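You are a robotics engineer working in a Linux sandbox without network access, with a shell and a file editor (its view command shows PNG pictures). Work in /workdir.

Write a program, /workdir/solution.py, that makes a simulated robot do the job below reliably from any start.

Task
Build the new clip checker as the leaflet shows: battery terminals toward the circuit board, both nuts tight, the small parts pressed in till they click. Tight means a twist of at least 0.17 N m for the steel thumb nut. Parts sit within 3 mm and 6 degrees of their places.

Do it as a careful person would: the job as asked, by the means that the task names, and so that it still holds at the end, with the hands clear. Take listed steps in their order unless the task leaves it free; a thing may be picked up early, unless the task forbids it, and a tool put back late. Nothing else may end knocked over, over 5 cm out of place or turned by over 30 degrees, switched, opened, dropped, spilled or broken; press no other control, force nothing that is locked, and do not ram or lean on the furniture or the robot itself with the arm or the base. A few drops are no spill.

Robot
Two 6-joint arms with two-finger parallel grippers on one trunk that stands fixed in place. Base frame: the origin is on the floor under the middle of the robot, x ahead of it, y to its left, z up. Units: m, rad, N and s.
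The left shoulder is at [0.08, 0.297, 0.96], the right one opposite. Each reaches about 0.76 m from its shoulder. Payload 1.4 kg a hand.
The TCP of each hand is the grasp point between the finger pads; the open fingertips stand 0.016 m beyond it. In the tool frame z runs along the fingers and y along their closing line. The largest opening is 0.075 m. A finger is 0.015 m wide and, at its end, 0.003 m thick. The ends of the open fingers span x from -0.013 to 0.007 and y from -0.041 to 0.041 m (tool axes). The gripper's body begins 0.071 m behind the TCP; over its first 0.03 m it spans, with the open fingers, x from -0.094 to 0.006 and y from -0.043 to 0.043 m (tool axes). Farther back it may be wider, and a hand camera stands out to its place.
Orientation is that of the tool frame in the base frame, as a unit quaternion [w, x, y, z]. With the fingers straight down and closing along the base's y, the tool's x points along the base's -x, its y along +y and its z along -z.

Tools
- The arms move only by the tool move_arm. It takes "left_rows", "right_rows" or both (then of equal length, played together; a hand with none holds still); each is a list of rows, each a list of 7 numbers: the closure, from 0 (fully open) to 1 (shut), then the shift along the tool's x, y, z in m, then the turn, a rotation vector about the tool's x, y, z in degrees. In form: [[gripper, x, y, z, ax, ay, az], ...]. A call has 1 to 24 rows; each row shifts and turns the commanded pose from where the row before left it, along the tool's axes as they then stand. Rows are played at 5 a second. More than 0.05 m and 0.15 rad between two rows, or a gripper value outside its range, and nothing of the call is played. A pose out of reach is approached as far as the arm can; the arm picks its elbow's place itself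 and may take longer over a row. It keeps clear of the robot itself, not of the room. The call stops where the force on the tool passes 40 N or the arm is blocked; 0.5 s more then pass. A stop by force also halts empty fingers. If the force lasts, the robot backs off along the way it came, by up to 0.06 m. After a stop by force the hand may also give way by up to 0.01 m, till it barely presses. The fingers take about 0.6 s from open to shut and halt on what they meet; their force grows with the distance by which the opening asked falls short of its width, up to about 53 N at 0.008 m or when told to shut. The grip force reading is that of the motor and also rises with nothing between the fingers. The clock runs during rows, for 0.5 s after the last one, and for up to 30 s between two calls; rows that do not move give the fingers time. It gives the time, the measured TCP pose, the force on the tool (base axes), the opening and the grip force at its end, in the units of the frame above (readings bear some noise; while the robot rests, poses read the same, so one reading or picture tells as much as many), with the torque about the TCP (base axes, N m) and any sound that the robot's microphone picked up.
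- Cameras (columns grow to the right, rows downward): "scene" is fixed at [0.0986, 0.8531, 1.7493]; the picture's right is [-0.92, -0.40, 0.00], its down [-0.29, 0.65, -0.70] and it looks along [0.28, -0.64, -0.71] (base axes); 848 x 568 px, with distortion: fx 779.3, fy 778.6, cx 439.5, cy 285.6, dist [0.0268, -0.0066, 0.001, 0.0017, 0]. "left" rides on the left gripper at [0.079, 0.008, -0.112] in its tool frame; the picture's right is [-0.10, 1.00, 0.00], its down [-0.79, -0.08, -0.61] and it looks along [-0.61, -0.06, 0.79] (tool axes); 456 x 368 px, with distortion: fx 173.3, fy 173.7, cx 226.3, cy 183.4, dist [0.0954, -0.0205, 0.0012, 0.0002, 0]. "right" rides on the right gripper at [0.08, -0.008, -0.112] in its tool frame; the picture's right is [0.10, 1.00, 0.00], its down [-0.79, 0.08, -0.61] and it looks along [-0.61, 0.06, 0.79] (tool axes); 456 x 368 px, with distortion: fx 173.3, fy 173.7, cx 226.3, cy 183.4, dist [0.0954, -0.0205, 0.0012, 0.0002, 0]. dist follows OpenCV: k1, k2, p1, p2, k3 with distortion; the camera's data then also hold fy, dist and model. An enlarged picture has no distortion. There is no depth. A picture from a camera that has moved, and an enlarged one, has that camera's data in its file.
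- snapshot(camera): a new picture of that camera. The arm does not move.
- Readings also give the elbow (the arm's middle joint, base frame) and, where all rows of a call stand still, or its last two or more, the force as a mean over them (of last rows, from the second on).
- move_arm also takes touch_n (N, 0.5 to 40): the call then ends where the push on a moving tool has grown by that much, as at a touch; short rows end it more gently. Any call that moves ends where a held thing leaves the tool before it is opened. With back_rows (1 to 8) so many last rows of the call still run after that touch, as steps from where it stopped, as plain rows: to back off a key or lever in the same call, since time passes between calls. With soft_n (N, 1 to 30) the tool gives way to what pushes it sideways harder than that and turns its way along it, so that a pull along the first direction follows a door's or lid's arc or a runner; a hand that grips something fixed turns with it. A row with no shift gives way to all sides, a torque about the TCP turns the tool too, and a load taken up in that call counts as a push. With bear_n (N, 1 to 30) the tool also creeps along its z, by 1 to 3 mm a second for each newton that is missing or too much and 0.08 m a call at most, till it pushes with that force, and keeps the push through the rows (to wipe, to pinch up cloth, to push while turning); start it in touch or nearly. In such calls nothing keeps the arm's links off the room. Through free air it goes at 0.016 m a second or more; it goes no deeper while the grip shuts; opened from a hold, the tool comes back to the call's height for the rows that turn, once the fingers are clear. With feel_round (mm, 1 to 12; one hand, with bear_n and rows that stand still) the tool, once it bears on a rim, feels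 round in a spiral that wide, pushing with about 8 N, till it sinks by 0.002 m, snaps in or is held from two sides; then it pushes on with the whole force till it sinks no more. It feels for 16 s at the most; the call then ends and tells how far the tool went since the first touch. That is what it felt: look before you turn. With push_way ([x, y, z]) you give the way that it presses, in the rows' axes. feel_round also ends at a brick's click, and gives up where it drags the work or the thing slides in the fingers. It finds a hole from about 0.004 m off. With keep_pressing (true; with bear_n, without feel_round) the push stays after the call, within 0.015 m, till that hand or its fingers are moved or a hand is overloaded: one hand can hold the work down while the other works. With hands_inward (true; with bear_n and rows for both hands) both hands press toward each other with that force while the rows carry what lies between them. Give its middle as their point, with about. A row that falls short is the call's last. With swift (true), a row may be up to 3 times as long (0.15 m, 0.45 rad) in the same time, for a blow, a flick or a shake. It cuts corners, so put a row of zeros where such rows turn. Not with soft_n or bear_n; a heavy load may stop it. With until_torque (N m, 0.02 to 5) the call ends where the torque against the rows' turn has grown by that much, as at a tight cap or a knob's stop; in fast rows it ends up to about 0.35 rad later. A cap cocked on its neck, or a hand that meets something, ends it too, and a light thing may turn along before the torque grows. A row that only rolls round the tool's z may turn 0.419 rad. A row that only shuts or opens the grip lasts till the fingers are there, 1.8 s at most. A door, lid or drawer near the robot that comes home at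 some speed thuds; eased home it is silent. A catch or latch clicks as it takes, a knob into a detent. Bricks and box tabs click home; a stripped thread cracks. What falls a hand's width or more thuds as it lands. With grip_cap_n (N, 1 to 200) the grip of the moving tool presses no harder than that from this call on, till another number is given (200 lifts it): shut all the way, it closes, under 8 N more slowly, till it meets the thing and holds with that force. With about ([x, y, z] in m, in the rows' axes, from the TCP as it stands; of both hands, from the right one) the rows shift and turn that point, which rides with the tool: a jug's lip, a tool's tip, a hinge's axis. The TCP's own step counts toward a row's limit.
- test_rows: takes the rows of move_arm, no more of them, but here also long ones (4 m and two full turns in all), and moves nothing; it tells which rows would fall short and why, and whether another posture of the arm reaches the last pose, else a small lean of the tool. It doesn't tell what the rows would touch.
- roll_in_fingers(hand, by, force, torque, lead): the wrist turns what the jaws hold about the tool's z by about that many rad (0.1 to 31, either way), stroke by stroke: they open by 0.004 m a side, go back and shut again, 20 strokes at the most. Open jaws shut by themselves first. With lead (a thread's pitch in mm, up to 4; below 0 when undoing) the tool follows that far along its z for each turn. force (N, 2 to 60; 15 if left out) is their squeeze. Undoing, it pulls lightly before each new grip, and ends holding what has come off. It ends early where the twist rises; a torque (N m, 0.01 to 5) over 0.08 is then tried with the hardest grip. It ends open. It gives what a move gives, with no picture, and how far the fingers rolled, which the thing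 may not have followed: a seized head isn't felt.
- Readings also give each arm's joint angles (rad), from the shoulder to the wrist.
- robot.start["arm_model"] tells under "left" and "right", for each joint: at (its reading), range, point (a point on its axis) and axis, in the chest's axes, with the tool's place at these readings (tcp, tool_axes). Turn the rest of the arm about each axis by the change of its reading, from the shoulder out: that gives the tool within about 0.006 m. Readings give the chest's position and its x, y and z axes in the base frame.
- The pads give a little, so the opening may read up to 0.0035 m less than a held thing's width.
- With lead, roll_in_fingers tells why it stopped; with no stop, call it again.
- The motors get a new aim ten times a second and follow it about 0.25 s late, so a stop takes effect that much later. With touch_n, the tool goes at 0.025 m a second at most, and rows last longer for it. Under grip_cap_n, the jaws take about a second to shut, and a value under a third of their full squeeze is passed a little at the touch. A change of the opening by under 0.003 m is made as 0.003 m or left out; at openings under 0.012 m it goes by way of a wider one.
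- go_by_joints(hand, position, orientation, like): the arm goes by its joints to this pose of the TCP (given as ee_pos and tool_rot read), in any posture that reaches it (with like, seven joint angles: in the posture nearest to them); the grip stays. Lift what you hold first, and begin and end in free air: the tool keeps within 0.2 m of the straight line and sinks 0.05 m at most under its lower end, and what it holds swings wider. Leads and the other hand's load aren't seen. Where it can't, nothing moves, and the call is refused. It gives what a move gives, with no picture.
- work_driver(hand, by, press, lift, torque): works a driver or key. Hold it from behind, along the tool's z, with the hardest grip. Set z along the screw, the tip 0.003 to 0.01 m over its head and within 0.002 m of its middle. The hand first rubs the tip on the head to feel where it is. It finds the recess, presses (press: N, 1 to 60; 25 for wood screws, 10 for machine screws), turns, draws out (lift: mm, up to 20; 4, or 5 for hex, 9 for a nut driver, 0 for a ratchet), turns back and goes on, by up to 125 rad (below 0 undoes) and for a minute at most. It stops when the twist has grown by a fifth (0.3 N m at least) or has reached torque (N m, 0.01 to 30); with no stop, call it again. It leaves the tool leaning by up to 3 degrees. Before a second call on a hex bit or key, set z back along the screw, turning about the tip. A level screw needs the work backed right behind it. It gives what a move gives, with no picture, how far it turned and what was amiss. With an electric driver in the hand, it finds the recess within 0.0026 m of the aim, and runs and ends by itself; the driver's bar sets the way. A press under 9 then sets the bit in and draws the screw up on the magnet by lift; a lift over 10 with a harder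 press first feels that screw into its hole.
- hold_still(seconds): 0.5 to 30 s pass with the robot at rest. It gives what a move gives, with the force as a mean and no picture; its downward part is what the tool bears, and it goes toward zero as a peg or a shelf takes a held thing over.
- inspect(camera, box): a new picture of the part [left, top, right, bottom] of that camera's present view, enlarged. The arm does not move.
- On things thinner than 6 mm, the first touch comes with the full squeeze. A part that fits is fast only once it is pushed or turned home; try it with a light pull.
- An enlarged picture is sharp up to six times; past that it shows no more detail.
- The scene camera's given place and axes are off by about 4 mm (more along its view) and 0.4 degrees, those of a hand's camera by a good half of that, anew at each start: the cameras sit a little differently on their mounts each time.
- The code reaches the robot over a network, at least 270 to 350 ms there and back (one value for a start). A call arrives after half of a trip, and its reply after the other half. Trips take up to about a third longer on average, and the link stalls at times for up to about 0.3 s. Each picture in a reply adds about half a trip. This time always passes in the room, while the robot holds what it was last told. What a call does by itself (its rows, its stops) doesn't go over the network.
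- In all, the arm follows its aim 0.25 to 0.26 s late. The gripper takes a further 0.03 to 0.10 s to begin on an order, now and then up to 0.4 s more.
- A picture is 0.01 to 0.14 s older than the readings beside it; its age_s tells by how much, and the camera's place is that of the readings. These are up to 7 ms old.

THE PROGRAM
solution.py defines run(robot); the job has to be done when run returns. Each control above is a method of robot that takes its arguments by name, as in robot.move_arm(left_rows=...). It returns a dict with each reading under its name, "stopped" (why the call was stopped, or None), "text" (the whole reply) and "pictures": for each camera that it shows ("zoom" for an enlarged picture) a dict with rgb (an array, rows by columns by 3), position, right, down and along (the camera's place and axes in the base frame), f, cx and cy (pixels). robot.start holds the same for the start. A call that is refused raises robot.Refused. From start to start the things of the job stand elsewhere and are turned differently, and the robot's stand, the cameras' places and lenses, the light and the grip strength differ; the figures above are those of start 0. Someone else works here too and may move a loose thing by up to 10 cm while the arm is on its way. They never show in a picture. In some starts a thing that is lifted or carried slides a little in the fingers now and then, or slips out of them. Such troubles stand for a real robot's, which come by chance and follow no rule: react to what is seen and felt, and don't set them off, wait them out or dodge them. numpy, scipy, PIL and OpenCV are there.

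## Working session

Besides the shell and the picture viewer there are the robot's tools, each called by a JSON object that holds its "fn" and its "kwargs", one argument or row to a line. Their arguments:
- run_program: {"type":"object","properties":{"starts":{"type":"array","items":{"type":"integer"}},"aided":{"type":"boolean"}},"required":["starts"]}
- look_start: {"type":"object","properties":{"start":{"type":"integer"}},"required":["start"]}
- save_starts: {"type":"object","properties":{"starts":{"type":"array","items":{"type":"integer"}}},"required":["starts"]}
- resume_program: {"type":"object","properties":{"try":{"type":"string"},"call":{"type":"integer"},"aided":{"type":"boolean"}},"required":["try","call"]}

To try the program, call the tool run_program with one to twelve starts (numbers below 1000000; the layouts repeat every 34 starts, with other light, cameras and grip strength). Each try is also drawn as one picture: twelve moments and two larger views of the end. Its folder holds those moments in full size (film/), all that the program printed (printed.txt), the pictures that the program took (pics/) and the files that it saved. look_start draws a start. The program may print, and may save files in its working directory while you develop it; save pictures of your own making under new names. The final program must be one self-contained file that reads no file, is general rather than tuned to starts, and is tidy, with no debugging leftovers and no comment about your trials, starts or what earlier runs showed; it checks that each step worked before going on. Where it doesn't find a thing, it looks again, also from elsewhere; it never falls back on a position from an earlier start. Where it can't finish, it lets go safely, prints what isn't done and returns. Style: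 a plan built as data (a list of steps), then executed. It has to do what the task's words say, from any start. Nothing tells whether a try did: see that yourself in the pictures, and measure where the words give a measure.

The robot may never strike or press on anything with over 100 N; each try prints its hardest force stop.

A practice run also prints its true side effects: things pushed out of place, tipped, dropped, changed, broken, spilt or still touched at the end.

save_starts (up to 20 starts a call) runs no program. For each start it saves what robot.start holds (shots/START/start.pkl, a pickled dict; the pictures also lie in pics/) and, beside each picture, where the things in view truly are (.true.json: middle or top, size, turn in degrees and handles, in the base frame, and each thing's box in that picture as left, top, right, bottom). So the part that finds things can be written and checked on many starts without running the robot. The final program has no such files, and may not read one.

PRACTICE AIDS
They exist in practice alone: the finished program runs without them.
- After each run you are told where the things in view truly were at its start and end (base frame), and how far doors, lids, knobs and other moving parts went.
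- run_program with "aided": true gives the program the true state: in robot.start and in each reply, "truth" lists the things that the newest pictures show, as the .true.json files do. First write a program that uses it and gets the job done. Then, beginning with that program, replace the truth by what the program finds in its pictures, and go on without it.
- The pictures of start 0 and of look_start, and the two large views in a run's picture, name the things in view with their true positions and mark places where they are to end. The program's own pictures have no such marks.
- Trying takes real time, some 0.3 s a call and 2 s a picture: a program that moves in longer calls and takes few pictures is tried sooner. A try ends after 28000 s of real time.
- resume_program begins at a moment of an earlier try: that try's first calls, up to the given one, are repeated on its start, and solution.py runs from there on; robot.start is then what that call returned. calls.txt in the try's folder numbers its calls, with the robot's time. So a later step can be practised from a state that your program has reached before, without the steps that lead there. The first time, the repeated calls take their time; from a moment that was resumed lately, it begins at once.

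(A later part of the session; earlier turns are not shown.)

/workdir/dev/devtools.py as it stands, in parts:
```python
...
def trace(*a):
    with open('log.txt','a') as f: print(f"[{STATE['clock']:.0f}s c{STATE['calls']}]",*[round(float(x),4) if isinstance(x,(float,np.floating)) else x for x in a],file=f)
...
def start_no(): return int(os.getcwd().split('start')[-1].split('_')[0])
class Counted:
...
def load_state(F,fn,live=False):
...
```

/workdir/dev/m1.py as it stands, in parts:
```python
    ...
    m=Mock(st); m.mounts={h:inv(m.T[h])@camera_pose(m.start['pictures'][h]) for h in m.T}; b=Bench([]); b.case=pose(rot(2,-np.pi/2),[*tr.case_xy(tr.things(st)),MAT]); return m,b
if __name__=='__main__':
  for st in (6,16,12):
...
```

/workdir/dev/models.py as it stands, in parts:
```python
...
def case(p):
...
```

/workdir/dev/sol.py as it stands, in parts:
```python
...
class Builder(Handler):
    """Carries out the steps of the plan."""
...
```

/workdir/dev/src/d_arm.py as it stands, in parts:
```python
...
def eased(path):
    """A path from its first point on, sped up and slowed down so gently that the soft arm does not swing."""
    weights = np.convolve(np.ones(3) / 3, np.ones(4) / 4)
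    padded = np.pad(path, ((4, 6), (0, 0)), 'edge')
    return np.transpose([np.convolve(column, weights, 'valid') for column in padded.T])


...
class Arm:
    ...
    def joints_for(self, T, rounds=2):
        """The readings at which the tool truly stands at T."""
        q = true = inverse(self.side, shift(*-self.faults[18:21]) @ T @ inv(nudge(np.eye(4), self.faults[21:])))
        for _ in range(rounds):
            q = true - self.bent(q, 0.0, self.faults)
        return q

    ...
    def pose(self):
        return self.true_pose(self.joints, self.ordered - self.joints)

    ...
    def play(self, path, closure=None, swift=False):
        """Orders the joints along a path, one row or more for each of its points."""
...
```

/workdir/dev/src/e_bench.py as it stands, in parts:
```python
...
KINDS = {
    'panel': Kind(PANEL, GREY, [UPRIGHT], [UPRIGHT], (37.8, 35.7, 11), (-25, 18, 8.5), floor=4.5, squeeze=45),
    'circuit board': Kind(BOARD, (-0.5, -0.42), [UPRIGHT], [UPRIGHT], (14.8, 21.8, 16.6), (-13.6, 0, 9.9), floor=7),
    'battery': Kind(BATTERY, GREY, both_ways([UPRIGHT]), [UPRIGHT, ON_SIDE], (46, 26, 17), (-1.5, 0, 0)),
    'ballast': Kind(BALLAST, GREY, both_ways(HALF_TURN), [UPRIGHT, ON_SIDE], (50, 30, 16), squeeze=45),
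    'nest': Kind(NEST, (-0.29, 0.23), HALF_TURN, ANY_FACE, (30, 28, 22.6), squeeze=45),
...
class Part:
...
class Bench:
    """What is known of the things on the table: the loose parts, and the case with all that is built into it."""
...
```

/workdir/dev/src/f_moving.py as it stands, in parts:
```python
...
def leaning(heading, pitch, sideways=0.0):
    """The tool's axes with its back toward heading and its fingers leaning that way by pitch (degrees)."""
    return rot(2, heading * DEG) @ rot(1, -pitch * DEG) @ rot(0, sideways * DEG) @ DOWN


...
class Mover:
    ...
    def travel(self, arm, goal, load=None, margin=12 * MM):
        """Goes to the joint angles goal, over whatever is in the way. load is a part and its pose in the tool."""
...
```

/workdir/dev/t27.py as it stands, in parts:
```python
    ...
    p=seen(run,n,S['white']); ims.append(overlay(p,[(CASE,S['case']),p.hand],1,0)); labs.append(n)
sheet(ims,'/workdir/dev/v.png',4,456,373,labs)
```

```bash
cd /workdir/dev/src; cat h_grips.py i_handling.py j_building.py k_plan.py
```

```text
# ---------------------------------------------------------------- Choosing grips

LEANS = np.add.outer([0, 90, 180, 270], [0, 10, 20, 28, 35, 40, 45, 50, 55, 62, 70, 80]).ravel() * DEG
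REGRIP, HOVER = 6.0, 35 * MM


@lru_cache(None)
def grips(kind):
    """The ways to take a kind of part: the tool's poses in the part's frame, the widths, and how poor each hold is."""
    found = []
    for axis in range(kind.round, 2 if kind.floor else 3):
        size, middle, e = np.array(kind.grip, float), np.array(kind.grip_at, float), np.roll(np.eye(3), -axis, 0)
        if kind.round and axis == 1:
            size[0] = 4
        elif kind.round:
            size, middle = np.array([4, 4, (kind.shape.high - kind.shape.low)[2] / MM]), np.zeros(3)
        half = e[1:] @ size / 2
        face = middle + (grid(*[np.linspace(-1, 1, 25)[1::2]] * 2) * half) @ e[1:]
        turns = [np.c_[np.cross(y, z), y, z] for y in (e[0], -e[0])
                 for z in np.cos(LEANS)[:, None] * e[1] + np.sin(LEANS)[:, None] * e[2]]
        asides = np.arange(-4, 6, 1.5) if kind.round else [-3, 0, 3, 6] + [-10, 13] * int(half.max() > 13)
        for R in np.swapaxes(kind.distinct(np.swapaxes(turns, 1, 2)), 1, 2):
            for aside, depth in grid(asides, np.arange(-5, 8, 2)):
                tip = middle + R @ (aside, 0, depth)
                x, _, z = ((face - tip) @ R).T
                touch = ((z < -1) & (z > -34) & (x < 5.5) & (x > 0.84 * z - 4.5)).reshape(12, 12)
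                touch = (touch & touch.all(1, keepdims=True) if kind.round else touch).ravel()
                area = 4 * half.prod() * touch.mean()
                if area > 10 and (not kind.floor or tip[2] - 6.5 * abs(R[2, 0]) > kind.floor):
                    lever = norm((face[touch].mean(0) - middle) * (1, 1, 0.3))
                    found.append((pose(R, tip * MM - R[:, 2] * FINGERTIP), size[axis] * MM, 40 / area + (lever / 8) ** 2))
    return [np.array(column) for column in zip(*found)]


def way_out(tools):
    """The direction in which the open fingers leave a part: as steeply up as their closing line allows."""
    return unit(UP - tools[..., :3, 1] * tools[..., 2:3, 1])


def effort(arm, relief, tools, width):
    """The cost of gripping or letting go in each of the tool's poses (infinite if it cannot be), and the opening."""
    cost, opening = np.full(len(tools), np.inf), np.full(len(tools), np.nan)
    tips = grid([-5.5 * MM, 6.5 * MM], [-width / 2, width / 2], [FINGERTIP])
    use = np.nonzero(relief.gap(relief.exact, tools, tips) > 1.5 * MM)[0]
    low, high = (arm.rough_joints(shift(z=z) @ tools[use]) for z in (0, HOVER + 0.01))
    elbow = np.minimum(low[:, 2], high[:, 2])
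    free = (np.minimum(leeway(low), leeway(high)) > 0.05) & (elbow > 0.42)
    use, elbow = use[free], elbow[free]
    for chunk in np.array_split(np.arange(len(use)), len(use) // 1000 + 1):
        T = tools[use[chunk]]
        ends, rest = relief.room(arm, T, width, relief.exact)
        strain = (np.maximum(1 - elbow[chunk], 0) / 0.3) ** 2 + 5 * (1 + T[:, 2, 2]) + (T[:, 2, 1] / 0.25) ** 2
        strain += np.maximum(10 * MM - rest, 0) / (5 * MM) + np.where((ends > 1.5 * MM) & (rest > 3 * MM), 0, np.inf)
        tip, eye = (T @ (0, 0, 0.008, 1))[:, :3], (T @ arm.eye)[:, :3, 3] + HOVER * UP
        sight = tip + np.linspace(0.1, 0.7, 25)[:, None, None] * (eye - tip)
        strain += 1.5 * (sight[..., 2] < relief.height(relief.exact, sight)).any(0)
        body = move(T, grid([-94, -44, 6], [-66, 66], [-62, -80, -98]) * MM)
        shelf = np.maximum(body[..., 0] - SHELF_FRONT, body[..., 2] - SHELF_TOP).min(1)
        strain += np.where(shelf > 0, np.maximum(20 * MM - shelf, 0) / (6 * MM), np.inf)
        left = np.isfinite(strain)
        for spare, layer, fine in ((16, relief.wide, 0), (16, relief.near, 0.7), (8, relief.near, 1.5), (6, relief.exact, 4)):
            clear = np.nonzero(left)[0]
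            clear = clear[relief.gap(layer, T[clear], hand_points(round(width / MM) + spare)[0]) > 1.5 * MM]
            cost[use[chunk][clear]], opening[use[chunk][clear]] = strain[clear] + fine, width + spare * MM
            left[clear] = False
    return cost, opening


@dataclass
class Grip:
    """An arm, its tool's pose in the part's frame before and after the fingers shut, and their gap in both states."""
    arm: Arm
    approach: np.ndarray
    seat: np.ndarray
    opening: float
    width: float


class Route:
    """How a part gets to its goal, where it may be tilted by one of the tilts: directly, or by way of the mat."""

    def __init__(self, arms, bench, part, goal, tilts):
        self.arms, self.part, self.kind, self.relief = arms, part, part.kind, bench.relief(part)
        self.seats, self.widths, self.flaws = grips(self.kind)
        self.alike = pose(self.kind.symmetry)
        self.goals, self.fines = self.tilted(goal @ self.alike, tilts)
        self.finish = (self.efforts(self.goals, 0.25)[0] + self.fines[:, None, None]).min(0) + self.flaws

    def tilted(self, poses, tilts):
        """The poses, also tilted a little about their lowest points, and a fine for each."""
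        turns = [(np.eye(3), 0)] + [(rot(axis, sign * tilt * DEG), tilt / 3) for tilt in tilts
                                    for axis, sign in grid([0, 1], [1, -1])]
        turns, fines = (np.array(column) for column in zip(*turns))
        R = poses[:, None, :3, :3] @ turns
        before, after = (-(M[..., 2, :] @ self.kind.shape.points.T).min(-1, keepdims=True) for M in (R[:, :1], R))
        lever = (R @ poses[:, None, 2, :3, None])[..., 0] * before
        places = poses[:, None, :3, 3] + lever * (1, 1, 0) + (after - before) * UP
        return pose(R, places).reshape(-1, 4, 4), np.tile(fines, len(poses))

    def efforts(self, poses, skew):
        """Costs and openings by pose, arm and grip; the closing line may slope by the sine skew."""
        costs, openings = np.full((2, len(poses), len(self.arms), len(self.seats)), np.inf, np.float32)
        slope, fall = (poses[:, 2, :3] @ self.seats[:, :3, axis].T for axis in (1, 2))
        for width in np.unique(self.widths):
            p, g = np.nonzero((fall < -0.55) & (abs(slope) < skew) & (self.widths == width))
            for a, arm in enumerate(self.arms):
                costs[p, a, g], openings[p, a, g] = effort(arm, self.relief, poses[p] @ self.seats[g], width)
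        return costs, openings

    @cached_property
    def stages(self):
        """Poses on the mat to put the part down in, the cost of going on from each, and of going there by each grip."""
        kind, relief, poses = self.kind, self.relief, []
        turns = kind.orientations(20)
        upright = [(R @ self.alike[:, :3, :3])[..., 2, 2].max(-1) for R in (turns[:, None], self.part.pose[:3, :3])]
        turns = turns[upright[0] > min(upright[1], 0.9) - 0.8]
        room = cv2.distanceTransform((abs(relief.exact - MAT) < 0.1 * MM).astype(np.uint8), cv2.DIST_L2, 3)
        for _ in range(7):
            cell = np.array(np.unravel_index(np.argmax(room), room.shape))
            if room[tuple(cell)] > 25:
                poses += list(kind.resting(turns, relief.CORNER + cell * MM, MAT))
            cv2.circle(room, cell[::-1].tolist(), 70, 0, -1)
        poses = np.array(poses).reshape(-1, 4, 4)
        poses = poses[relief.gap(relief.wide, poses, kind.shape.bulk) > -1 * MM]
        takes, gives = np.zeros((2, len(poses), *self.finish.shape), np.float32)
        for k, T in enumerate(poses):
            alike, fines = self.tilted(T @ self.alike, (10,) * int(T[2, 2] > 0.9))
            costs = self.efforts(alike, 0.1)[0]
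            takes[k], gives[k] = costs[fines == 0].min(0), (costs + fines[:, None, None]).min(0)
        onward = self.finish
        for _ in range(4):
            values = (takes + onward).min((1, 2)) + REGRIP
            onward = np.minimum(self.finish, (gives + values[:, None, None]).min(0, initial=np.inf) + self.flaws)
        return poses, values, onward

    def take(self, barred=()):
        """The best grip for the part as it lies; it may have to swivel a little into the fingers."""
        T = self.part.pose
        if self.kind.round:
            T = T @ pose(rot(2, np.arctan2(T[2, 1], T[2, 0])))
        swivels = np.repeat([0, -15, 15], len(self.alike))
        poses = nudge(T, np.outer(swivels * DEG, np.r_[0, 0, 0, UP])) @ np.resize(self.alike, (len(swivels), 4, 4))
        costs, openings = self.efforts(poses, 0.55)
        costs += abs(swivels)[:, None, None] / 4
        onward = self.finish if (costs + self.finish).min() < 2 * REGRIP else self.stages[2]
        p, a, g = np.unravel_index(np.argmin(costs + onward), costs.shape)
        self.cost = (costs + onward)[p, a, g]  # dev
        self.parts = np.array([costs[p, a, g], self.flaws[g], self.finish[a, g] - self.flaws[g], swivels[p]])  # dev
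        if np.isinf((costs + onward)[p, a, g]):
            raise Trouble(f'there is no way to bring the {self.part.name} to its place')
        self.direct = self.finish[a, g] <= onward[a, g]
        self.part.pose = T @ self.alike[p % len(self.alike)]
        approach = inv(self.part.pose) @ poses[p] @ self.seats[g]
        return Grip(self.arms[a], approach, self.seats[g], float(openings[p, a, g]), self.widths[g])

    def give(self, grip):
        """Where to put the part that is truly held so: its pose, whether that is the goal, and the opening."""
        def best(poses, fines):
            tools = poses @ grip.seat
            use = np.nonzero((tools[:, 2, 2] < -0.5) & (abs(tools[:, 2, 1]) < 0.3))[0]
            costs, openings = effort(grip.arm, self.relief, tools[use], grip.width)
            k = np.argmin(np.r_[costs + fines[use], np.inf])
            return (costs[k] + fines[use[k]], poses[use[k]], openings[k]) if len(use) else (np.inf, None, None)

        cost, T, opening = best(self.goals, self.fines)
        if np.isfinite(cost) and (self.direct or cost < REGRIP):
            return T, True, opening
        stages, values, _ = self.stages
        poses, fines = self.tilted((stages[:, None] @ self.alike).reshape(-1, 4, 4), (6, 12))
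        cost, T, opening = best(poses, fines + np.repeat(np.minimum(values, 100), len(poses) // max(len(stages), 1)))
        if np.isinf(cost):
            raise Trouble(f'there is no room to put the {self.part.name} down')
        return T, False, opening
# ---------------------------------------------------------------- Picking up and putting down

def raised(tool, by=HOVER):
    return shift(*way_out(tool) * by) @ tool


class Handler(Finder):
    """Takes parts and puts them down, each time by what the hand's own camera shows just before."""

    def sight_part(self, arm, part, expected, tilt=1.5):
        """Where this arm sees a part that should lie about at the expected pose, or None."""
        shape = part.kind.shape
        picture = self.picture(arm, expected[:3, 3], shape.radius + 12 * MM, self.bench.things(part))
        spread = deviation((5, 5, 3), (tilt, tilt, 3))
        guesses = [nudge(expected, np.r_[0, 0, z * MM, 0, 0, yaw * DEG]) for z, yaw in grid([-4, 0, 4], [-3, 0, 3])]
        fit = locate(shape, guesses, [picture], 14 * MM, spread, 4)
        fit = polish(shape, fit, [picture], spread, deviation(0.6, 0.03 / shape.radius), 5, pose(expected[:3, :3], fit.pose[:3, 3]))
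        trace_fit('sight ' + part.name, shape, fit, [picture], 'moved', offset(expected, fit.pose) / deviation(1, 1))  # dev
        return fit.pose if fit.share > 0.36 else None

    def sight_held(self, part, grip):
        """Finds how the part truly sits in the fingers."""
        arm, shape = grip.arm, part.kind.shape
        if abs(arm.opening - grip.width + 1.5 * MM) > 3.5 * MM:
            raise Trouble(f'the {part.name} is not held as planned')
        expected = arm.pose @ inv(grip.seat)
        picture = self.picture(arm, expected[:3, 3], shape.radius + 8 * MM, self.bench.things(part))
        options = dict(spread=deviation((2, 0.5, 2), (1.5, 6, 1.5)), axes=arm.pose[:3, :3], prior=expected)
        guesses = [nudge(expected, np.r_[0, 0, 0, arm.pose[:3, 1] * turn * DEG]) for turn in (0, -4, 4, -9, 9)]
        fit = best_of([refine(shape, expected, [picture], **options),
                       locate(shape, guesses, [picture], 5 * MM, keep=3, **options)])
        fit = polish(shape, fit, [picture], jolt=deviation((0.6, 0.2, 0.6), np.array([0.01, 0.03, 0.01]) / shape.radius), tries=6, **options)
        trace_fit('held ' + part.name, shape, fit, [picture], 'moved', np.kron(np.eye(2), arm.pose[:3, :3].T) @ offset(expected, fit.pose) / deviation(1, 1), 'opening', arm.opening)  # dev
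        if fit.share < 0.3:
            raise Trouble(f'the {part.name} does not show between the fingers')
        grip.seat, part.pose = inv(fit.pose) @ arm.pose, fit.pose

    def sight_case(self, arm, point, radius):
        """The case's pose as this arm sees it round a point of it."""
        shape, case = self.bench.assembly, self.bench.case
        picture = self.picture(arm, point, radius, self.bench.things()[1:])
        spread = deviation(2, 0.4)
        fit = polish(shape, refine(shape, case, [picture], spread), [picture], spread, deviation(0.7, 0.2), 3, case)
        if fit.share < 0.4:
            fit = best_of([fit, locate(shape, [case], [picture], 20 * MM, spread, 1)])
        trace_fit('case', shape, fit, [picture], 'moved', offset(case, fit.pose) / deviation(1, 1))  # dev
        if fit.share < 0.3:
            raise Trouble('the case does not show where it was')
        return fit.pose

    def pick(self, part, grip):
        arm = grip.arm
        self.travel(arm, arm.joints_for(raised(part.pose @ grip.approach)))
        arm.open_to(grip.opening)
        seen = self.sight_part(arm, part, part.pose)
        if seen is None:
            raise Trouble(f'the {part.name} is not where it was')
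        tool = seen @ grip.approach
        arm.glide(raised(tool, 16 * MM))
        arm.settle(raised(tool, 16 * MM), 1.2 * MM)
        arm.glide(tool, 4 * MM)
        miss = arm.settle(tool, 0.8 * MM, tries=4)
        trace('  at grip: miss', offset(tool, arm.pose) / deviation(1, 1), 'F', arm.force)  # dev
        if miss > 3 * MM:
            raise Trouble(f'the fingers do not get round the {part.name}')
        arm.shut(part.kind.squeeze)
        trace('  shut: opening', arm.opening * 1e3, 'of', grip.width * 1e3, 'moved', offset(tool, arm.pose) / deviation(1, 1), 'grip force', STATE['last'][arm.name + '_finger_force'])  # dev
        arm.glide(raised(arm.pose))
        self.sight_held(part, grip)

    def hover(self, part, grip, T):
        """Carries the part to above the pose T."""
        self.travel(grip.arm, grip.arm.joints_for(shift(z=HOVER) @ T @ grip.seat), (part, inv(grip.seat)))
        self.sight_held(part, grip)

    def let_go(self, part, grip, opening):
        arm = grip.arm
        arm.bear(np.zeros(3), rows=2)
        part.pose = arm.pose @ inv(grip.seat)
        arm.open_to(opening)
        arm.glide(raised(arm.pose))

    def put_aside(self, part, grip, T, opening):
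        """Puts the held part down on the mat, to take it anew."""
        arm, kind = grip.arm, part.kind
        self.hover(part, grip, T)
        tool = T @ grip.seat
        arm.glide(shift(z=6 * MM) @ tool)
        height = arm.lower(tool, 8 * MM, inv(grip.seat)[:3, 3])
        self.let_go(part, grip, opening)
        flat = kind.levelled(part.pose, 30)
        part.pose = kind.resting(flat[:3, :3], flat[:3, 3], MAT)
        seen = self.sight_part(arm, part, shift(z=height) @ part.pose)
        if seen is None:
            raise Trouble(f'the {part.name} did not stay as it was put down')
        part.pose = kind.resting(kind.levelled(seen, 30)[:3, :3], seen[:3, 3], MAT)
# ---------------------------------------------------------------- Fitting the parts

class Builder(Handler):
    """Carries out the steps of the plan."""

    def seat_for(self, step):
        """The pose that a step's part is to have, in the case's frame."""
        return self.bench.seats[step.host] @ shift(*np.array(step.place) * MM - KINDS[step.part].shape.low[2] * UP)

    def insert(self, step, part, grip, T):
        """Brings the held part down into its place T. Gives the tool's pose there and the height that is left."""
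        arm, bench = grip.arm, self.bench
        foot, reach = part.kind.shape.low[2] * UP, 0.04 + 0.7 * part.kind.shape.radius
        self.hover(part, grip, T)
        seat = inv(bench.case) @ T
        case = self.sight_case(arm, T[:3, 3], reach)
        point = move(inv(grip.seat), foot)
        over = shift(z=(step.depth + 3) * MM)
        arm.glide(over @ case @ seat @ grip.seat, 5 * MM)
        arm.settle(over @ case @ seat @ grip.seat, 0.8 * MM, point)
        self.sight_held(part, grip)
        tool = self.sight_case(arm, T[:3, 3], reach) @ seat @ grip.seat
        point = move(inv(grip.seat), foot)
        miss = arm.settle(shift(z=(step.depth + 1.5) * MM) @ tool, 0.4 * MM, point)
        trace('  settled', miss * 1e3, offset(tool, arm.pose)[3:] / DEG)  # dev
        return tool, point, arm.lower(tool, 2 * MM, point)

    def press(self, arm, tool, point):
        arm.heard = ''
        for force in (6, 10, 14, 18, 22, 26, 30, 34):
            arm.bear(-force * UP, point)
            trace('    press', force, (arm.pose - tool)[:3] @ np.r_[point, 1] * 1e3, 'F', arm.force, 'opening', arm.opening * 1e3)  # dev
            if 'click' in arm.heard:
                return True
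        return False

    def carry_out(self, step):
        bench = self.bench
        part = next(part for part in bench.parts if part.name == step.part)
        seat = self.seat_for(step)
        for _ in range(5):
            route = Route(self.arms, bench, part, bench.case @ seat, (4, 8) if step.depth < 4 else (3,))
            grip = route.take()
            trace('ROUTE', part.name, grip.arm.name, 'cost', route.cost, route.parts, 'direct', route.direct, 'lean', np.arccos(-(part.pose @ grip.approach)[2, 2]) / DEG, 'opening', grip.opening, 'tip', move(grip.seat, FINGERTIP * UP) * 1e3)  # dev
            self.pick(part, grip)
            T, final, opening = route.give(grip)
            trace('  give', final, T[:3, 3] * 1e3, 'tilt', np.arccos(abs(T[2, 2])) / DEG, 'lean', np.arccos(-(T @ grip.seat)[2, 2]) / DEG, 'opening', opening, 'q', grip.arm.joints_for(T @ grip.seat))  # dev
            if not final:
                self.put_aside(part, grip, T, opening)
                continue
            tool, point, height = self.insert(step, part, grip, T)
            if step.fixing == 'press':
                self.press(grip.arm, tool, point)
            self.let_go(part, grip, opening)
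            seen = self.sight_part(grip.arm, part, part.kind.nearest(bench.case @ seat, part.pose), 4)
            case = self.sight_case(grip.arm, T[:3, 3], 0.07)
            if seen is not None:
                seen = part.kind.nearest(inv(case) @ seen, seat)
                trace('RESULT', part.name, offset(seat, seen) / deviation(1, 1))  # dev
            bench.build_in(part, seat)
            return
# ---------------------------------------------------------------- The plan

@dataclass(frozen=True)
class Step:
    """Brings a part to a place on its host (mm: x, y and the height of its foot) and fixes it there in some way.

    depth is how far the part goes down after its foot has reached the rim or the pegs that guide it.
    """
    part: str
    host: str
    place: tuple
    depth: float
    fixing: str


PLAN = [
    Step('battery', 'case', (-35, -26, 3), 3, 'lay'),
    Step('ballast', 'case', (-35, 26, 3), 3, 'lay'),
    Step('circuit board', 'case', (31, 0, 9), 9, 'lay'),
    Step('buzzer', 'circuit board', (14, -14.1, 1.6), 5, 'press'),
    Step('relay', 'circuit board', (14, 21, 1.6), 5, 'press'),
    Step('panel', 'case', (0, 0, 37), 16, 'lay'),
    Step('nut', 'case', (-70, 12, 40), 13, 'screw'),
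    Step('nut', 'case', (70, 12, 40), 13, 'screw'),
    Step('key top', 'panel', (19, -43, 3), 5, 'press'),
    Step('rocker', 'panel', (-35, -37, 3), 5, 'press'),
    Step('nest', 'panel', (-25, 18, 3), 11, 'press'),
    Step('red lens', 'panel', (22, -16, 3), 5, 'press'),
    Step('green lens', 'panel', (22, 12, 3), 5, 'press'),
    Step('orange lens', 'panel', (22, 40, 3), 5, 'press'),
]
```

```bash
cd /workdir/dev; cat build.py devtools.py x_build.py ed.py
```

```text
import sys,glob,re
"""build.py [final | tail.py]"""
arg=sys.argv[1] if len(sys.argv)>1 else ''
src='\n\n'.join(open(f).read().strip('\n')+'\n' for f in sorted(glob.glob('/workdir/dev/src/*.py')))
if arg=='final': src=''.join(l for l in src.splitlines(True) if not l.rstrip().endswith('# dev'))
else:
    src=src.replace("\nMM = 1e-3","\nimport sys; sys.path.insert(0, '/workdir/dev')\nfrom devtools import *\nMM = 1e-3",1)
    open('/workdir/dev/sol.py','w').write(src)
    if arg and arg!='lib': src+='\n\n'+open(arg).read()
compile(src,'solution.py','exec')
if arg!='lib': open('/workdir/solution.py','w').write(src)
print(len(src.splitlines()),'lines')
"""hooks for lines tagged # dev"""
import os,pickle,time,numpy as np,cv2
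np.set_printoptions(precision=2,suppress=True,linewidth=250)
STATE=dict(clock=0,calls=0,pics=0,fits=0,t0=time.time(),last=None)
def trace(*a):
    with open('log.txt','a') as f: print(f"[{STATE['clock']:.0f}s c{STATE['calls']}]",*[round(float(x),4) if isinstance(x,(float,np.floating)) else x for x in a],file=f)
def trace_call(arm,reply):
    STATE['clock']=reply['clock']; STATE['last']=reply
    extra=[l for l in reply['text'].split('\n') if not l.startswith(('clock','left','right','chest'))]
    if extra or reply['stopped']: trace('  TEXT',extra,reply['stopped'])
def trace_picture(arm,p):
    STATE['pics']+=1; p.number=STATE['pics']; p.arm=arm.name
    os.makedirs('seen',exist_ok=True)
    pickle.dump(dict(rgb=p.rgb,f=p.f,centre=p.centre,camera=p.camera,tool=arm.pose,opening=arm.opening,arm=arm.name,white=arm.white,joints=arm.joints,ordered=arm.ordered),open(f'seen/{p.number}.pkl','wb'))
def overlay(p,items,s=1.5,pad=45):
    im=cv2.resize((255*(p.rgb/255.)**0.7).astype(np.uint8),None,fx=s,fy=s,interpolation=cv2.INTER_CUBIC); allpx=[]
    for k,(sh,T) in enumerate(items):
        px=p.outline(sh,T,4.0)[1]; allpx.append(px)
        for x,y in ((px+0.5)*s-0.5).round().astype(int): im[y:y+2,x:x+2]=[(255,0,255),(255,255,0),(0,255,0)][k%3]
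    px=np.concatenate(allpx)*s
    if pad and len(px):
        lo=np.maximum(px.min(0)-pad*s,0).astype(int); hi=(px.max(0)+pad*s).astype(int); im=im[lo[1]:hi[1],lo[0]:hi[0]]
    return im
def trace_fit(tag,shape,fit,pictures,*more):
    STATE['fits']+=1; os.makedirs('fits',exist_ok=True); T=fit.pose
    trace(f"fit{STATE['fits']}",tag,'pics',[p.number for p in pictures],f'share {fit.share:.2f} len {fit.length:.0f} at',(T[:3,3]*1e3).round(1),f'tilt {np.degrees(np.arccos(np.clip(T[2,2],-1,1))):.1f}',*more)
    for k,p in enumerate(pictures): cv2.imwrite(f"fits/{STATE['fits']}_{k}.jpg",overlay(p,[(shape,T)])[...,::-1],[1,93])
MATCHES=[]
def trace_match(name,fit,miss,pictures): MATCHES.append((name,fit,miss,pictures))
def start_no(): return int(os.getcwd().split('start')[-1].split('_')[0])
class Counted:
    def __init__(s,r): s.r=r; s.start=r.start; s.Refused=r.Refused
    def __getattr__(s,n):
        f=getattr(s.r,n)
        def g(**k): STATE['calls']+=1; return f(**k)
        return g
def save_state(F,fn):
    pickle.dump(dict(case=F.bench.case,white={a.name:a.white for a in F.arms},arms={a.name:(a.faults,a.eye) for a in F.arms},parts=[(p.name,p.pose) for p in F.bench.parts],lofts=F.bench.assembly.lofts,seats=F.bench.seats,
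        live={a.name:(a.ordered,a.in_step,a.closure,a.squeeze) for a in F.arms},active=F.active and F.active.name,calls=STATE['calls'],step=STATE.get('step')),open(fn,'wb'))
def load_state(F,fn,live=False):
    S=pickle.load(open(fn,'rb')); b=F.bench; b.case=S['case']; P=type(b.parts[0])
    b.parts=[P(n,T) for n,T in S['parts']]
    if 'lofts' in S: b.assembly=type(b.assembly)(*S['lofts']); b.seats=S['seats']
    for a in F.arms:
        a.faults,a.eye=S['arms'][a.name]; a.white=S['white'][a.name]
        if live:
            a.ordered,a.in_step,a.closure,a.squeeze=S['live'][a.name]
            if S['active']==a.name: F.active=a
        else: a.jump(F.waiting_joints(a)); a.open_to(0.075)
    return S
def checkpoint(F,k): STATE['step']=k; os.makedirs('state',exist_ok=True); save_state(F,f'state/{k}.pkl')
def resume(F,where):
    run,k=where; S=load_state(F,f'/workdir/runs/{run}/state/{k}.pkl',True); STATE['calls']=S['calls']; return k
def run(robot):
    import traceback
    robot=Counted(robot)
    F=Builder(robot,Bench([Part(n) for n in list(KINDS)+['nut']])); cache=f'/workdir/cache/{start_no()}.pkl'
    try:
        first=0
        if RESUME: first=resume(F,RESUME)
        elif os.path.exists(cache): load_state(F,cache)
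        else:
            F.get_bearings(); missing=F.search(F.bench.parts,F.survey_places()[::-1]); trace('missing',[p.name for p in missing]); save_state(F,cache)
        for k,step in enumerate(PLAN):
            if k<first or k not in STEPS: continue
            trace('STEP',k,step.part,'cpu',time.process_time()); checkpoint(F,k)
            F.carry_out(step)
        checkpoint(F,k+1)
    except Exception: trace(traceback.format_exc()); print('failed')
RESUME=None; STEPS=range(6)
def sub(f,a,b,n=1):
    f='/workdir/dev/src/'+[x for x in __import__('os').listdir('/workdir/dev/src') if x.startswith(f)][0]
    s=open(f).read(); assert s.count(a)>=1,(f,a); open(f,'w').write(s.replace(a,b,n))
def cut(f,a,b,new):
    """replace from the start of a up to (not including) b; b=None: to the end"""
    f='/workdir/dev/src/'+[x for x in __import__('os').listdir('/workdir/dev/src') if x.startswith(f)][0]
    s=open(f).read(); i=s.index(a); j=len(s) if b is None else s.index(b,i+1); open(f,'w').write(s[:i]+new+s[j:])
```

```bash
cd /workdir; ls runs/019_start8; sed -n 270,283p runs/019_start8/calls.txt | cut -c1-400; cat dev/exp.py | head -60; cat dev/x_probe.py | head -60
```

```text
calls.txt
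film
film.png
fits
log.txt
pics
printed.txt
seen
solution.py
state
270 454.2 s move_arm
271 455.2 s move_arm
272 455.5 s inspect
273 456.1 s inspect
274 457.3 s move_arm
275 458.3 s move_arm
276 459.3 s move_arm
277 460.3 s move_arm
278 461.3 s move_arm
279 462.4 s move_arm
280 463.3 s move_arm
281 464.3 s move_arm
282 465.3 s move_arm
283 466.3 s move_arm
import sys,time,pickle,os; sys.path.insert(0,'/workdir/dev')
from kin import *
np.set_printoptions(precision=2,suppress=True,linewidth=170)
LOG=open('log.txt','a')
def log(*a): print(*a,file=LOG,flush=True)
def cam_pose(p): return pose(np.c_[p['right'],p['down'],p['along']],p['position'])
class Rig:
    def __init__(s,robot):
        s.robot=robot; s.r=robot.start; s.cmd={}; s.g={'left':0,'right':0}; s.n=0; s.data=[]
        s.mount={h:inv(read_pose(s.r,h))@cam_pose(s.r['pictures'][h]) for h in SIDE}
        s.pics=s.r['pictures']
    def jump(s,h,T):
        x,y,z,w=Rotation.from_matrix(T[:3,:3]).as_quat()
        s.r=s.robot.go_by_joints(hand=h,position=[float(v) for v in T[:3,3]],orientation=[w,x,y,z]); s.cmd[h]=T.copy()
    def play(s,h,Ts,g=None,**k):
        if g is not None: s.g[h]=g
        for i in range(0,len(Ts),24):
            rows=[]
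            for T in Ts[i:i+24]:
                rows.append(step_row(s.cmd[h],T,s.g[h])); s.cmd[h]=T.copy()
            s.r=s.robot.move_arm(**{h+'_rows':rows},**k)
            if s.r['stopped']: log('STOP',s.r['stopped']); break
        return s.r
    def line(s,h,B,step=0.04,A=None):
        A=s.cmd[h] if A is None else A; w=rotvec(inv(A)@B)
        n=int(max(np.linalg.norm(B[:3,3]-A[:3,3])/step,np.linalg.norm(w)/0.14))+1
        return [pose(A[:3,:3]@expm(w*t),A[:3,3]+(B[:3,3]-A[:3,3])*t) for t in np.arange(1,n+1)/n]
    def go(s,h,B,**k): return s.play(h,s.line(h,B),**k)
    def shot(s,cam,p=None,radius=None,tag='',box=None):
        c=s.pics[cam]
        if p is not None:
            C=cam_pose(c) if cam=='scene' else read_pose(s.r,cam)@s.mount[cam]
            v=inv(C)@np.r_[p,1]; x,y=v[:2]/v[2]; r2=x*x+y*y; k=1+c['dist'][0]*r2+c['dist'][1]*r2*r2
            u,w=c['cx']+c['f']*x*k,c['cy']+c['f']*y*k; H,W=c['rgb'].shape[:2]
            b=max(c['f']*radius/v[2],H/12); a=b*W/H
            a=min(a,W/2);b=min(b,H/2)
            u=np.clip(u,a,W-a);w=np.clip(w,b,H-b)
            box=[int(u-a),int(w-b),int(u+a),int(w+b)]
        z=s.robot.inspect(camera=cam,box=box)['pictures']['zoom']
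        d=dict(z,cam=cam,tag=tag,box=box,r={k:v for k,v in s.r.items() if k not in('pictures','text')},cmd=dict(s.cmd))
        s.data.append(d); pickle.dump(s.data,open('data.pkl','wb'))
        return d
    def view(s,h,p,dist,heading,pitch,roll=0,aim=12):
        R=lean_pose([0,0,0],heading,pitch,roll)[:3,:3]
        d=R@np.array([-np.sin(np.radians(aim)),0,np.cos(np.radians(aim))])
        return pose(R,np.array(p)-d*dist-R@s.mount[h][:3,3])
def run(robot):
    F=Finder(robot,Bench([Part(n) for n in list(KINDS)+['nut']])); load_state(F,f'/workdir/cache/{start_no()}.pkl'); a=F.arms[0]
    for eye,head,pitch in (((0.40,0.05,0.93),180,30),((0.33,0.05,0.87),200,20),((0.33,0.1,1.05),190,10),((0.25,0.1,1.08),190,-20)):
        best=None
        for h,p,s in grid(np.arange(0,360,10),np.arange(-40,50,10),np.arange(-60,61,15)):
            A=leaning(h,p,s); T=pose(A,np.array(eye)-A@a.eye[:3,3]); q=a.rough_joints(T); d=(T@a.eye)[:3,2]@unit(np.array([0.17,0.05,0.88])-eye)
            if leeway(q)>0.1 and (best is None or d>best[0]) and np.min(F.bench.relief().room(a,T[None],WIDEST,R.safe) if False else R0(F).room(a,T[None],WIDEST,R0(F).safe))>0.015: best=(d,T)
        trace(best[0]); F.travel(a,a.joints_for(best[1])); a.picture(np.array([0.17,0.05,0.86]),0.2)
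@lru_cache(None)
def R0(F): return F.bench.relief()
```

```bash
cd /workdir; cat > dev/fs.py <<'E'
"""fs.py RUN n1 n2 ... : sheet of fit overlays -> dev/v.png"""
import sys,glob,cv2,numpy as np
def sheet(files,out='/workdir/dev/v.png',h=300,W=1500):
    rows=[[]]
    for f in files:
        im=cv2.imread(f); s=min(h/im.shape[0],500/im.shape[1]); im=cv2.resize(im,None,fx=s,fy=s,interpolation=cv2.INTER_AREA if s<1 else cv2.INTER_CUBIC)
        im=np.pad(im,((0,h-im.shape[0]+2),(0,3),(0,0))); cv2.putText(im,f.split('/')[-1][:-4],(3,14),0,0.5,(0,255,255),1)
        if sum(i.shape[1] for i in rows[-1])+im.shape[1]>W: rows.append([])
        rows[-1].append(im)
    rows=[np.hstack(r) for r in rows]; w=max(r.shape[1] for r in rows)
    cv2.imwrite(out,np.vstack([np.pad(r,((0,0),(0,w-r.shape[1]),(0,0))) for r in rows]))
if __name__=='__main__':
    run=sorted(glob.glob(f'/workdir/runs/{sys.argv[1]}*'))[0]
    sheet([f for n in sys.argv[2:] for f in sorted(glob.glob(f'{run}/fits/{n}_*.jpg'))])
E
python3 dev/fs.py 019_start8 5 7 15 23 37 39 45 46
```

```text
(no output)
```

View /workdir/dev/v.png

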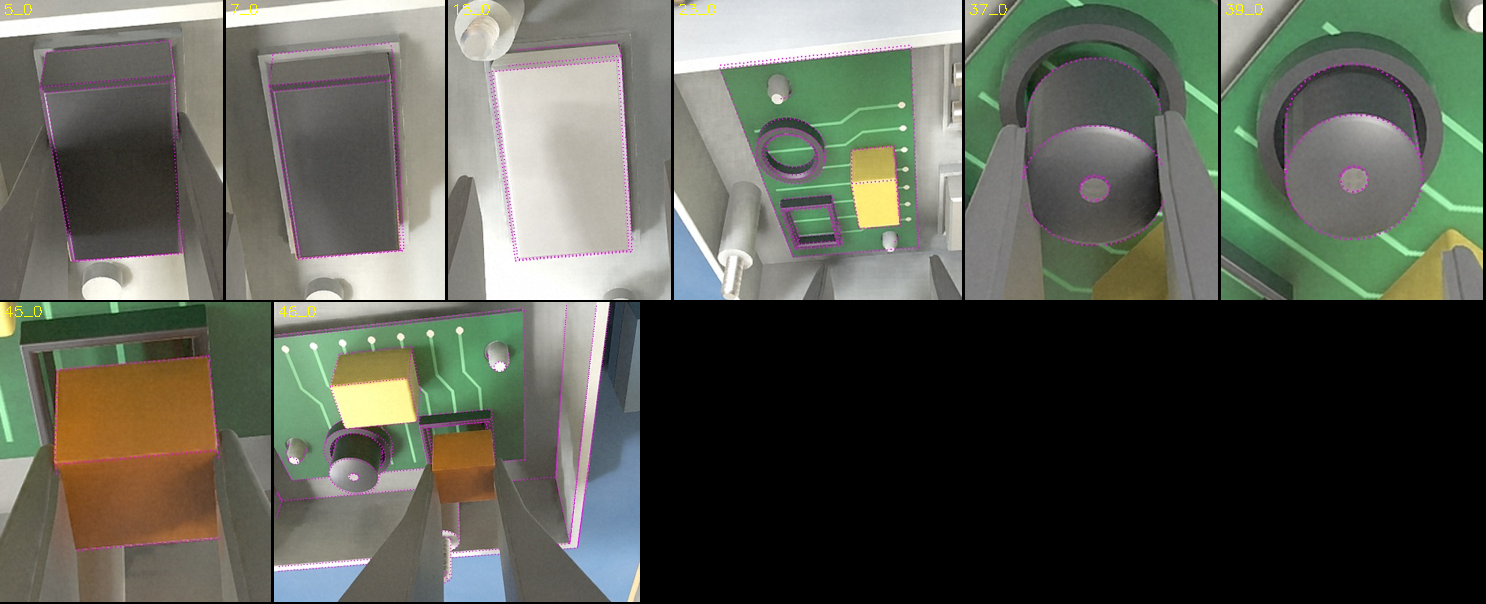

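```bash
cd /workdir/dev; cat > x_fric.py <<'E'
def run(robot):
    import traceback,pickle
    robot=Counted(robot)
    F=Builder(robot,Bench([Part(n) for n in list(KINDS)+['nut']])); load_state(F,f'/workdir/cache/{start_no()}.pkl')
    D=[]; rng=np.random.default_rng(1)
    def go(a,path,tag):
        a.play(path); D.append((tag,a.name,np.array(path),a.joints.copy(),a.force.copy(),a.moment.copy())); pickle.dump(D,open('fric.pkl','wb'))
    try:
        a=F.arms[start_no()%2]
        T=pose(leaning(-10*a.side,12),F.bench.case[:3,3]+(0,0,0.11)); q=a.joints_for(T); F.travel(a,q); trace(q)
        for s in [1]*14+[-1]*24+[1]*20: go(a,[a.ordered+0.002*s],'stair2')
        for s in [-1]*6+[1]*8: go(a,[a.ordered-0.0+0.006*s],'stair6')
        for s in [-1]*4+[1]*4: go(a,[a.ordered-0.0+0.015*s],'stair15')
        for amp,n in ((0.014,12),(0.02,12),(0.02,20)):
            for t in range(8):
                c=q+rng.normal(size=6)*0.012
                k=np.arange(n); w=(-1.0)**k*np.linspace(1,0,n)*amp
                go(a,c+w[:,None]*np.array([0.6,1,1,1,0.7,0.7]),f'dither{amp}_{n}')
        for t in range(8):
            c=q+rng.normal(size=6)*0.012
            k=np.arange(24); w=(-1.0)**(k//2)*np.linspace(1,0,24)*0.018
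            go(a,c+w[:,None]*np.array([0.6,1,1,1,0.7,0.7]),f'ditherslow')
        for n in (6,20):
          for t in range(8):
            c=q+rng.normal(size=6)*0.012
            go(a,eased(np.linspace(a.ordered,c-0.03,3)),'back')
            go(a,eased(np.linspace(a.ordered,c,n)),f'ramp{n}')
    except Exception: trace(traceback.format_exc()); print('failed')
E
python3 build.py x_fric.py
```

```text
1620 lines
```

{"fn": "run_program", "kwargs": {
  "starts": [8,17]
}}

```text
start 8: the program ran to its end; ended at 337 s after 155 calls; force stops 0; side effects: none; picture: runs/020_start8/film.png
truly, at the start (base frame, m): ballast block middle [0.245, 0.074, 0.754], turned -4.0 degrees; block battery middle [0.303, 0.143, 0.758], turned 65.0 degrees; circuit board middle [0.497, -0.008, 0.759], turned -90.0 degrees; checker panel middle [0.45, 0.336, 0.757], turned 0.0 degrees; plug-in relay middle [0.356, 0.001, 0.759], turned 149.0 degrees; buzzer middle [0.589, -0.124, 0.748], turned -95.0 degrees; test nest middle [0.544, 0.113, 0.761], turned 92.0 degrees; rocker unit middle [0.349, 0.145, 0.759], turned -90.0 degrees; test key top middle [0.247, 0.027, 0.748], turned -76.0 degrees; orange lamp lens middle [0.285, -0.047, 0.757], turned 92.0 degrees; green lamp lens middle [0.586, 0.054, 0.747], turned -51.0 degrees; red lamp lens middle [0.243, -0.061, 0.747], turned -105.0 degrees; steel thumb nut middle [0.265, 0.245, 0.757], turned -105.0 degrees; steel thumb nut middle [0.29, 0.417, 0.747], turned 24.0 degrees; orange t-shirt middle [0.41, 0.501, 0.77], its own corners (two of the hem, then the upper outer ends) [[0.357, 0.483, 0.741], [0.369, 0.546, 0.741], [0.398, 0.598, 0.741], [0.456, 0.48, 0.745]], the middle of its top edge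 [0.4, 0.554, 0.771], 21% lying open; assembly board middle [0.412, 0.13, 0.751], turned -90.0 degrees
truly, at the end (base frame, m): ballast block middle [0.245, 0.074, 0.754], turned -4.0 degrees; block battery middle [0.303, 0.143, 0.758], turned 65.0 degrees; circuit board middle [0.497, -0.008, 0.759], turned -90.0 degrees; checker panel middle [0.45, 0.336, 0.757], turned 0.0 degrees; plug-in relay middle [0.356, 0.001, 0.759], turned 149.0 degrees; buzzer middle [0.589, -0.124, 0.748], turned -95.0 degrees; test nest middle [0.544, 0.113, 0.761], turned 92.0 degrees; rocker unit middle [0.349, 0.145, 0.759], turned -90.0 degrees; test key top middle [0.247, 0.027, 0.748], turned -76.0 degrees; orange lamp lens middle [0.285, -0.047, 0.757], turned 92.0 degrees; green lamp lens middle [0.586, 0.054, 0.747], turned -51.0 degrees; red lamp lens middle [0.243, -0.061, 0.747], turned -105.0 degrees; steel thumb nut middle [0.265, 0.245, 0.757], turned -105.0 degrees; steel thumb nut middle [0.29, 0.417, 0.747], turned 24.0 degrees; checker case middle [0.457, 0.13, 0.777], turned -90.0 degrees; assembly board middle [0.412, 0.13, 0.751], turned -90.0 degrees
truly, parts that move: sample box lid flap turns from 90 (shut) to 0 (open) degrees: 0 at the start, 0 to 0 on the way, 0 at the end

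start 17: the program ran to its end; ended at 67 s after 53 calls; force stops 1, the hardest at 40 N; side effects: none; picture: runs/020_start17/film.png
truly, at the start (base frame, m): ballast block middle [0.306, -0.05, 0.757], turned 71.0 degrees; block battery middle [0.484, -0.163, 0.758], turned 179.0 degrees; circuit board middle [0.547, -0.108, 0.759], turned -90.0 degrees; checker panel middle [0.519, 0.228, 0.757], turned 174.0 degrees; plug-in relay middle [0.286, 0.003, 0.747], turned -168.0 degrees; buzzer middle [0.365, -0.083, 0.758], turned 63.0 degrees; test nest middle [0.318, 0.291, 0.758], turned -66.0 degrees; rocker unit middle [0.456, -0.097, 0.759], turned 163.0 degrees; test key top middle [0.364, 0.309, 0.749], turned -170.0 degrees; orange lamp lens middle [0.53, -0.182, 0.757], turned 32.0 degrees; green lamp lens middle [0.414, 0.22, 0.757], turned -80.0 degrees; red lamp lens middle [0.344, -0.161, 0.757], turned 45.0 degrees; steel thumb nut middle [0.417, 0.023, 0.757], turned 150.0 degrees; steel thumb nut middle [0.421, -0.03, 0.757], turned 171.0 degrees; folded blue t-shirt middle [0.447, -0.349, 0.77], turned -89.0 degrees; orange t-shirt middle [0.461, 0.401, 0.77], its own corners (two of the hem, then the upper outer ends) [[0.407, 0.383, 0.741], [0.419, 0.446, 0.741], [0.448, 0.497, 0.741], [0.507, 0.379, 0.745]], the middle of its top edge [0.45, 0.454, 0.771], 21% lying open
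truly, at the end (base frame, m): ballast block middle [0.306, -0.05, 0.757], turned 71.0 degrees; block battery middle [0.484, -0.163, 0.758], turned 179.0 degrees; circuit board middle [0.547, -0.108, 0.759], turned -90.0 degrees; checker panel middle [0.519, 0.228, 0.757], turned 174.0 degrees; plug-in relay middle [0.286, 0.003, 0.747], turned -168.0 degrees; buzzer middle [0.365, -0.083, 0.758], turned 63.0 degrees; test nest middle [0.318, 0.291, 0.758], turned -66.0 degrees; rocker unit middle [0.456, -0.097, 0.759], turned 163.0 degrees; test key top middle [0.364, 0.309, 0.749], turned -170.0 degrees; orange lamp lens middle [0.53, -0.182, 0.757], turned 32.0 degrees; green lamp lens middle [0.414, 0.22, 0.757], turned -80.0 degrees; red lamp lens middle [0.344, -0.161, 0.757], turned 45.0 degrees; steel thumb nut middle [0.417, 0.023, 0.757], turned 150.0 degrees; steel thumb nut middle [0.421, -0.03, 0.757], turned 171.0 degrees; checker case middle [0.507, 0.03, 0.777], turned -90.0 degrees; assembly board middle [0.462, 0.03, 0.751], turned -90.0 degrees
truly, parts that move: sample box right lid wing turns from 90 (shut) to 0 (open) degrees: 0 at the start, 0 to 0 on the way, 0 at the end; sample box lid flap turns from 90 (shut) to 0 (open) degrees: 0 at the start, 0 to 0 on the way, 0 at the end
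failed
```

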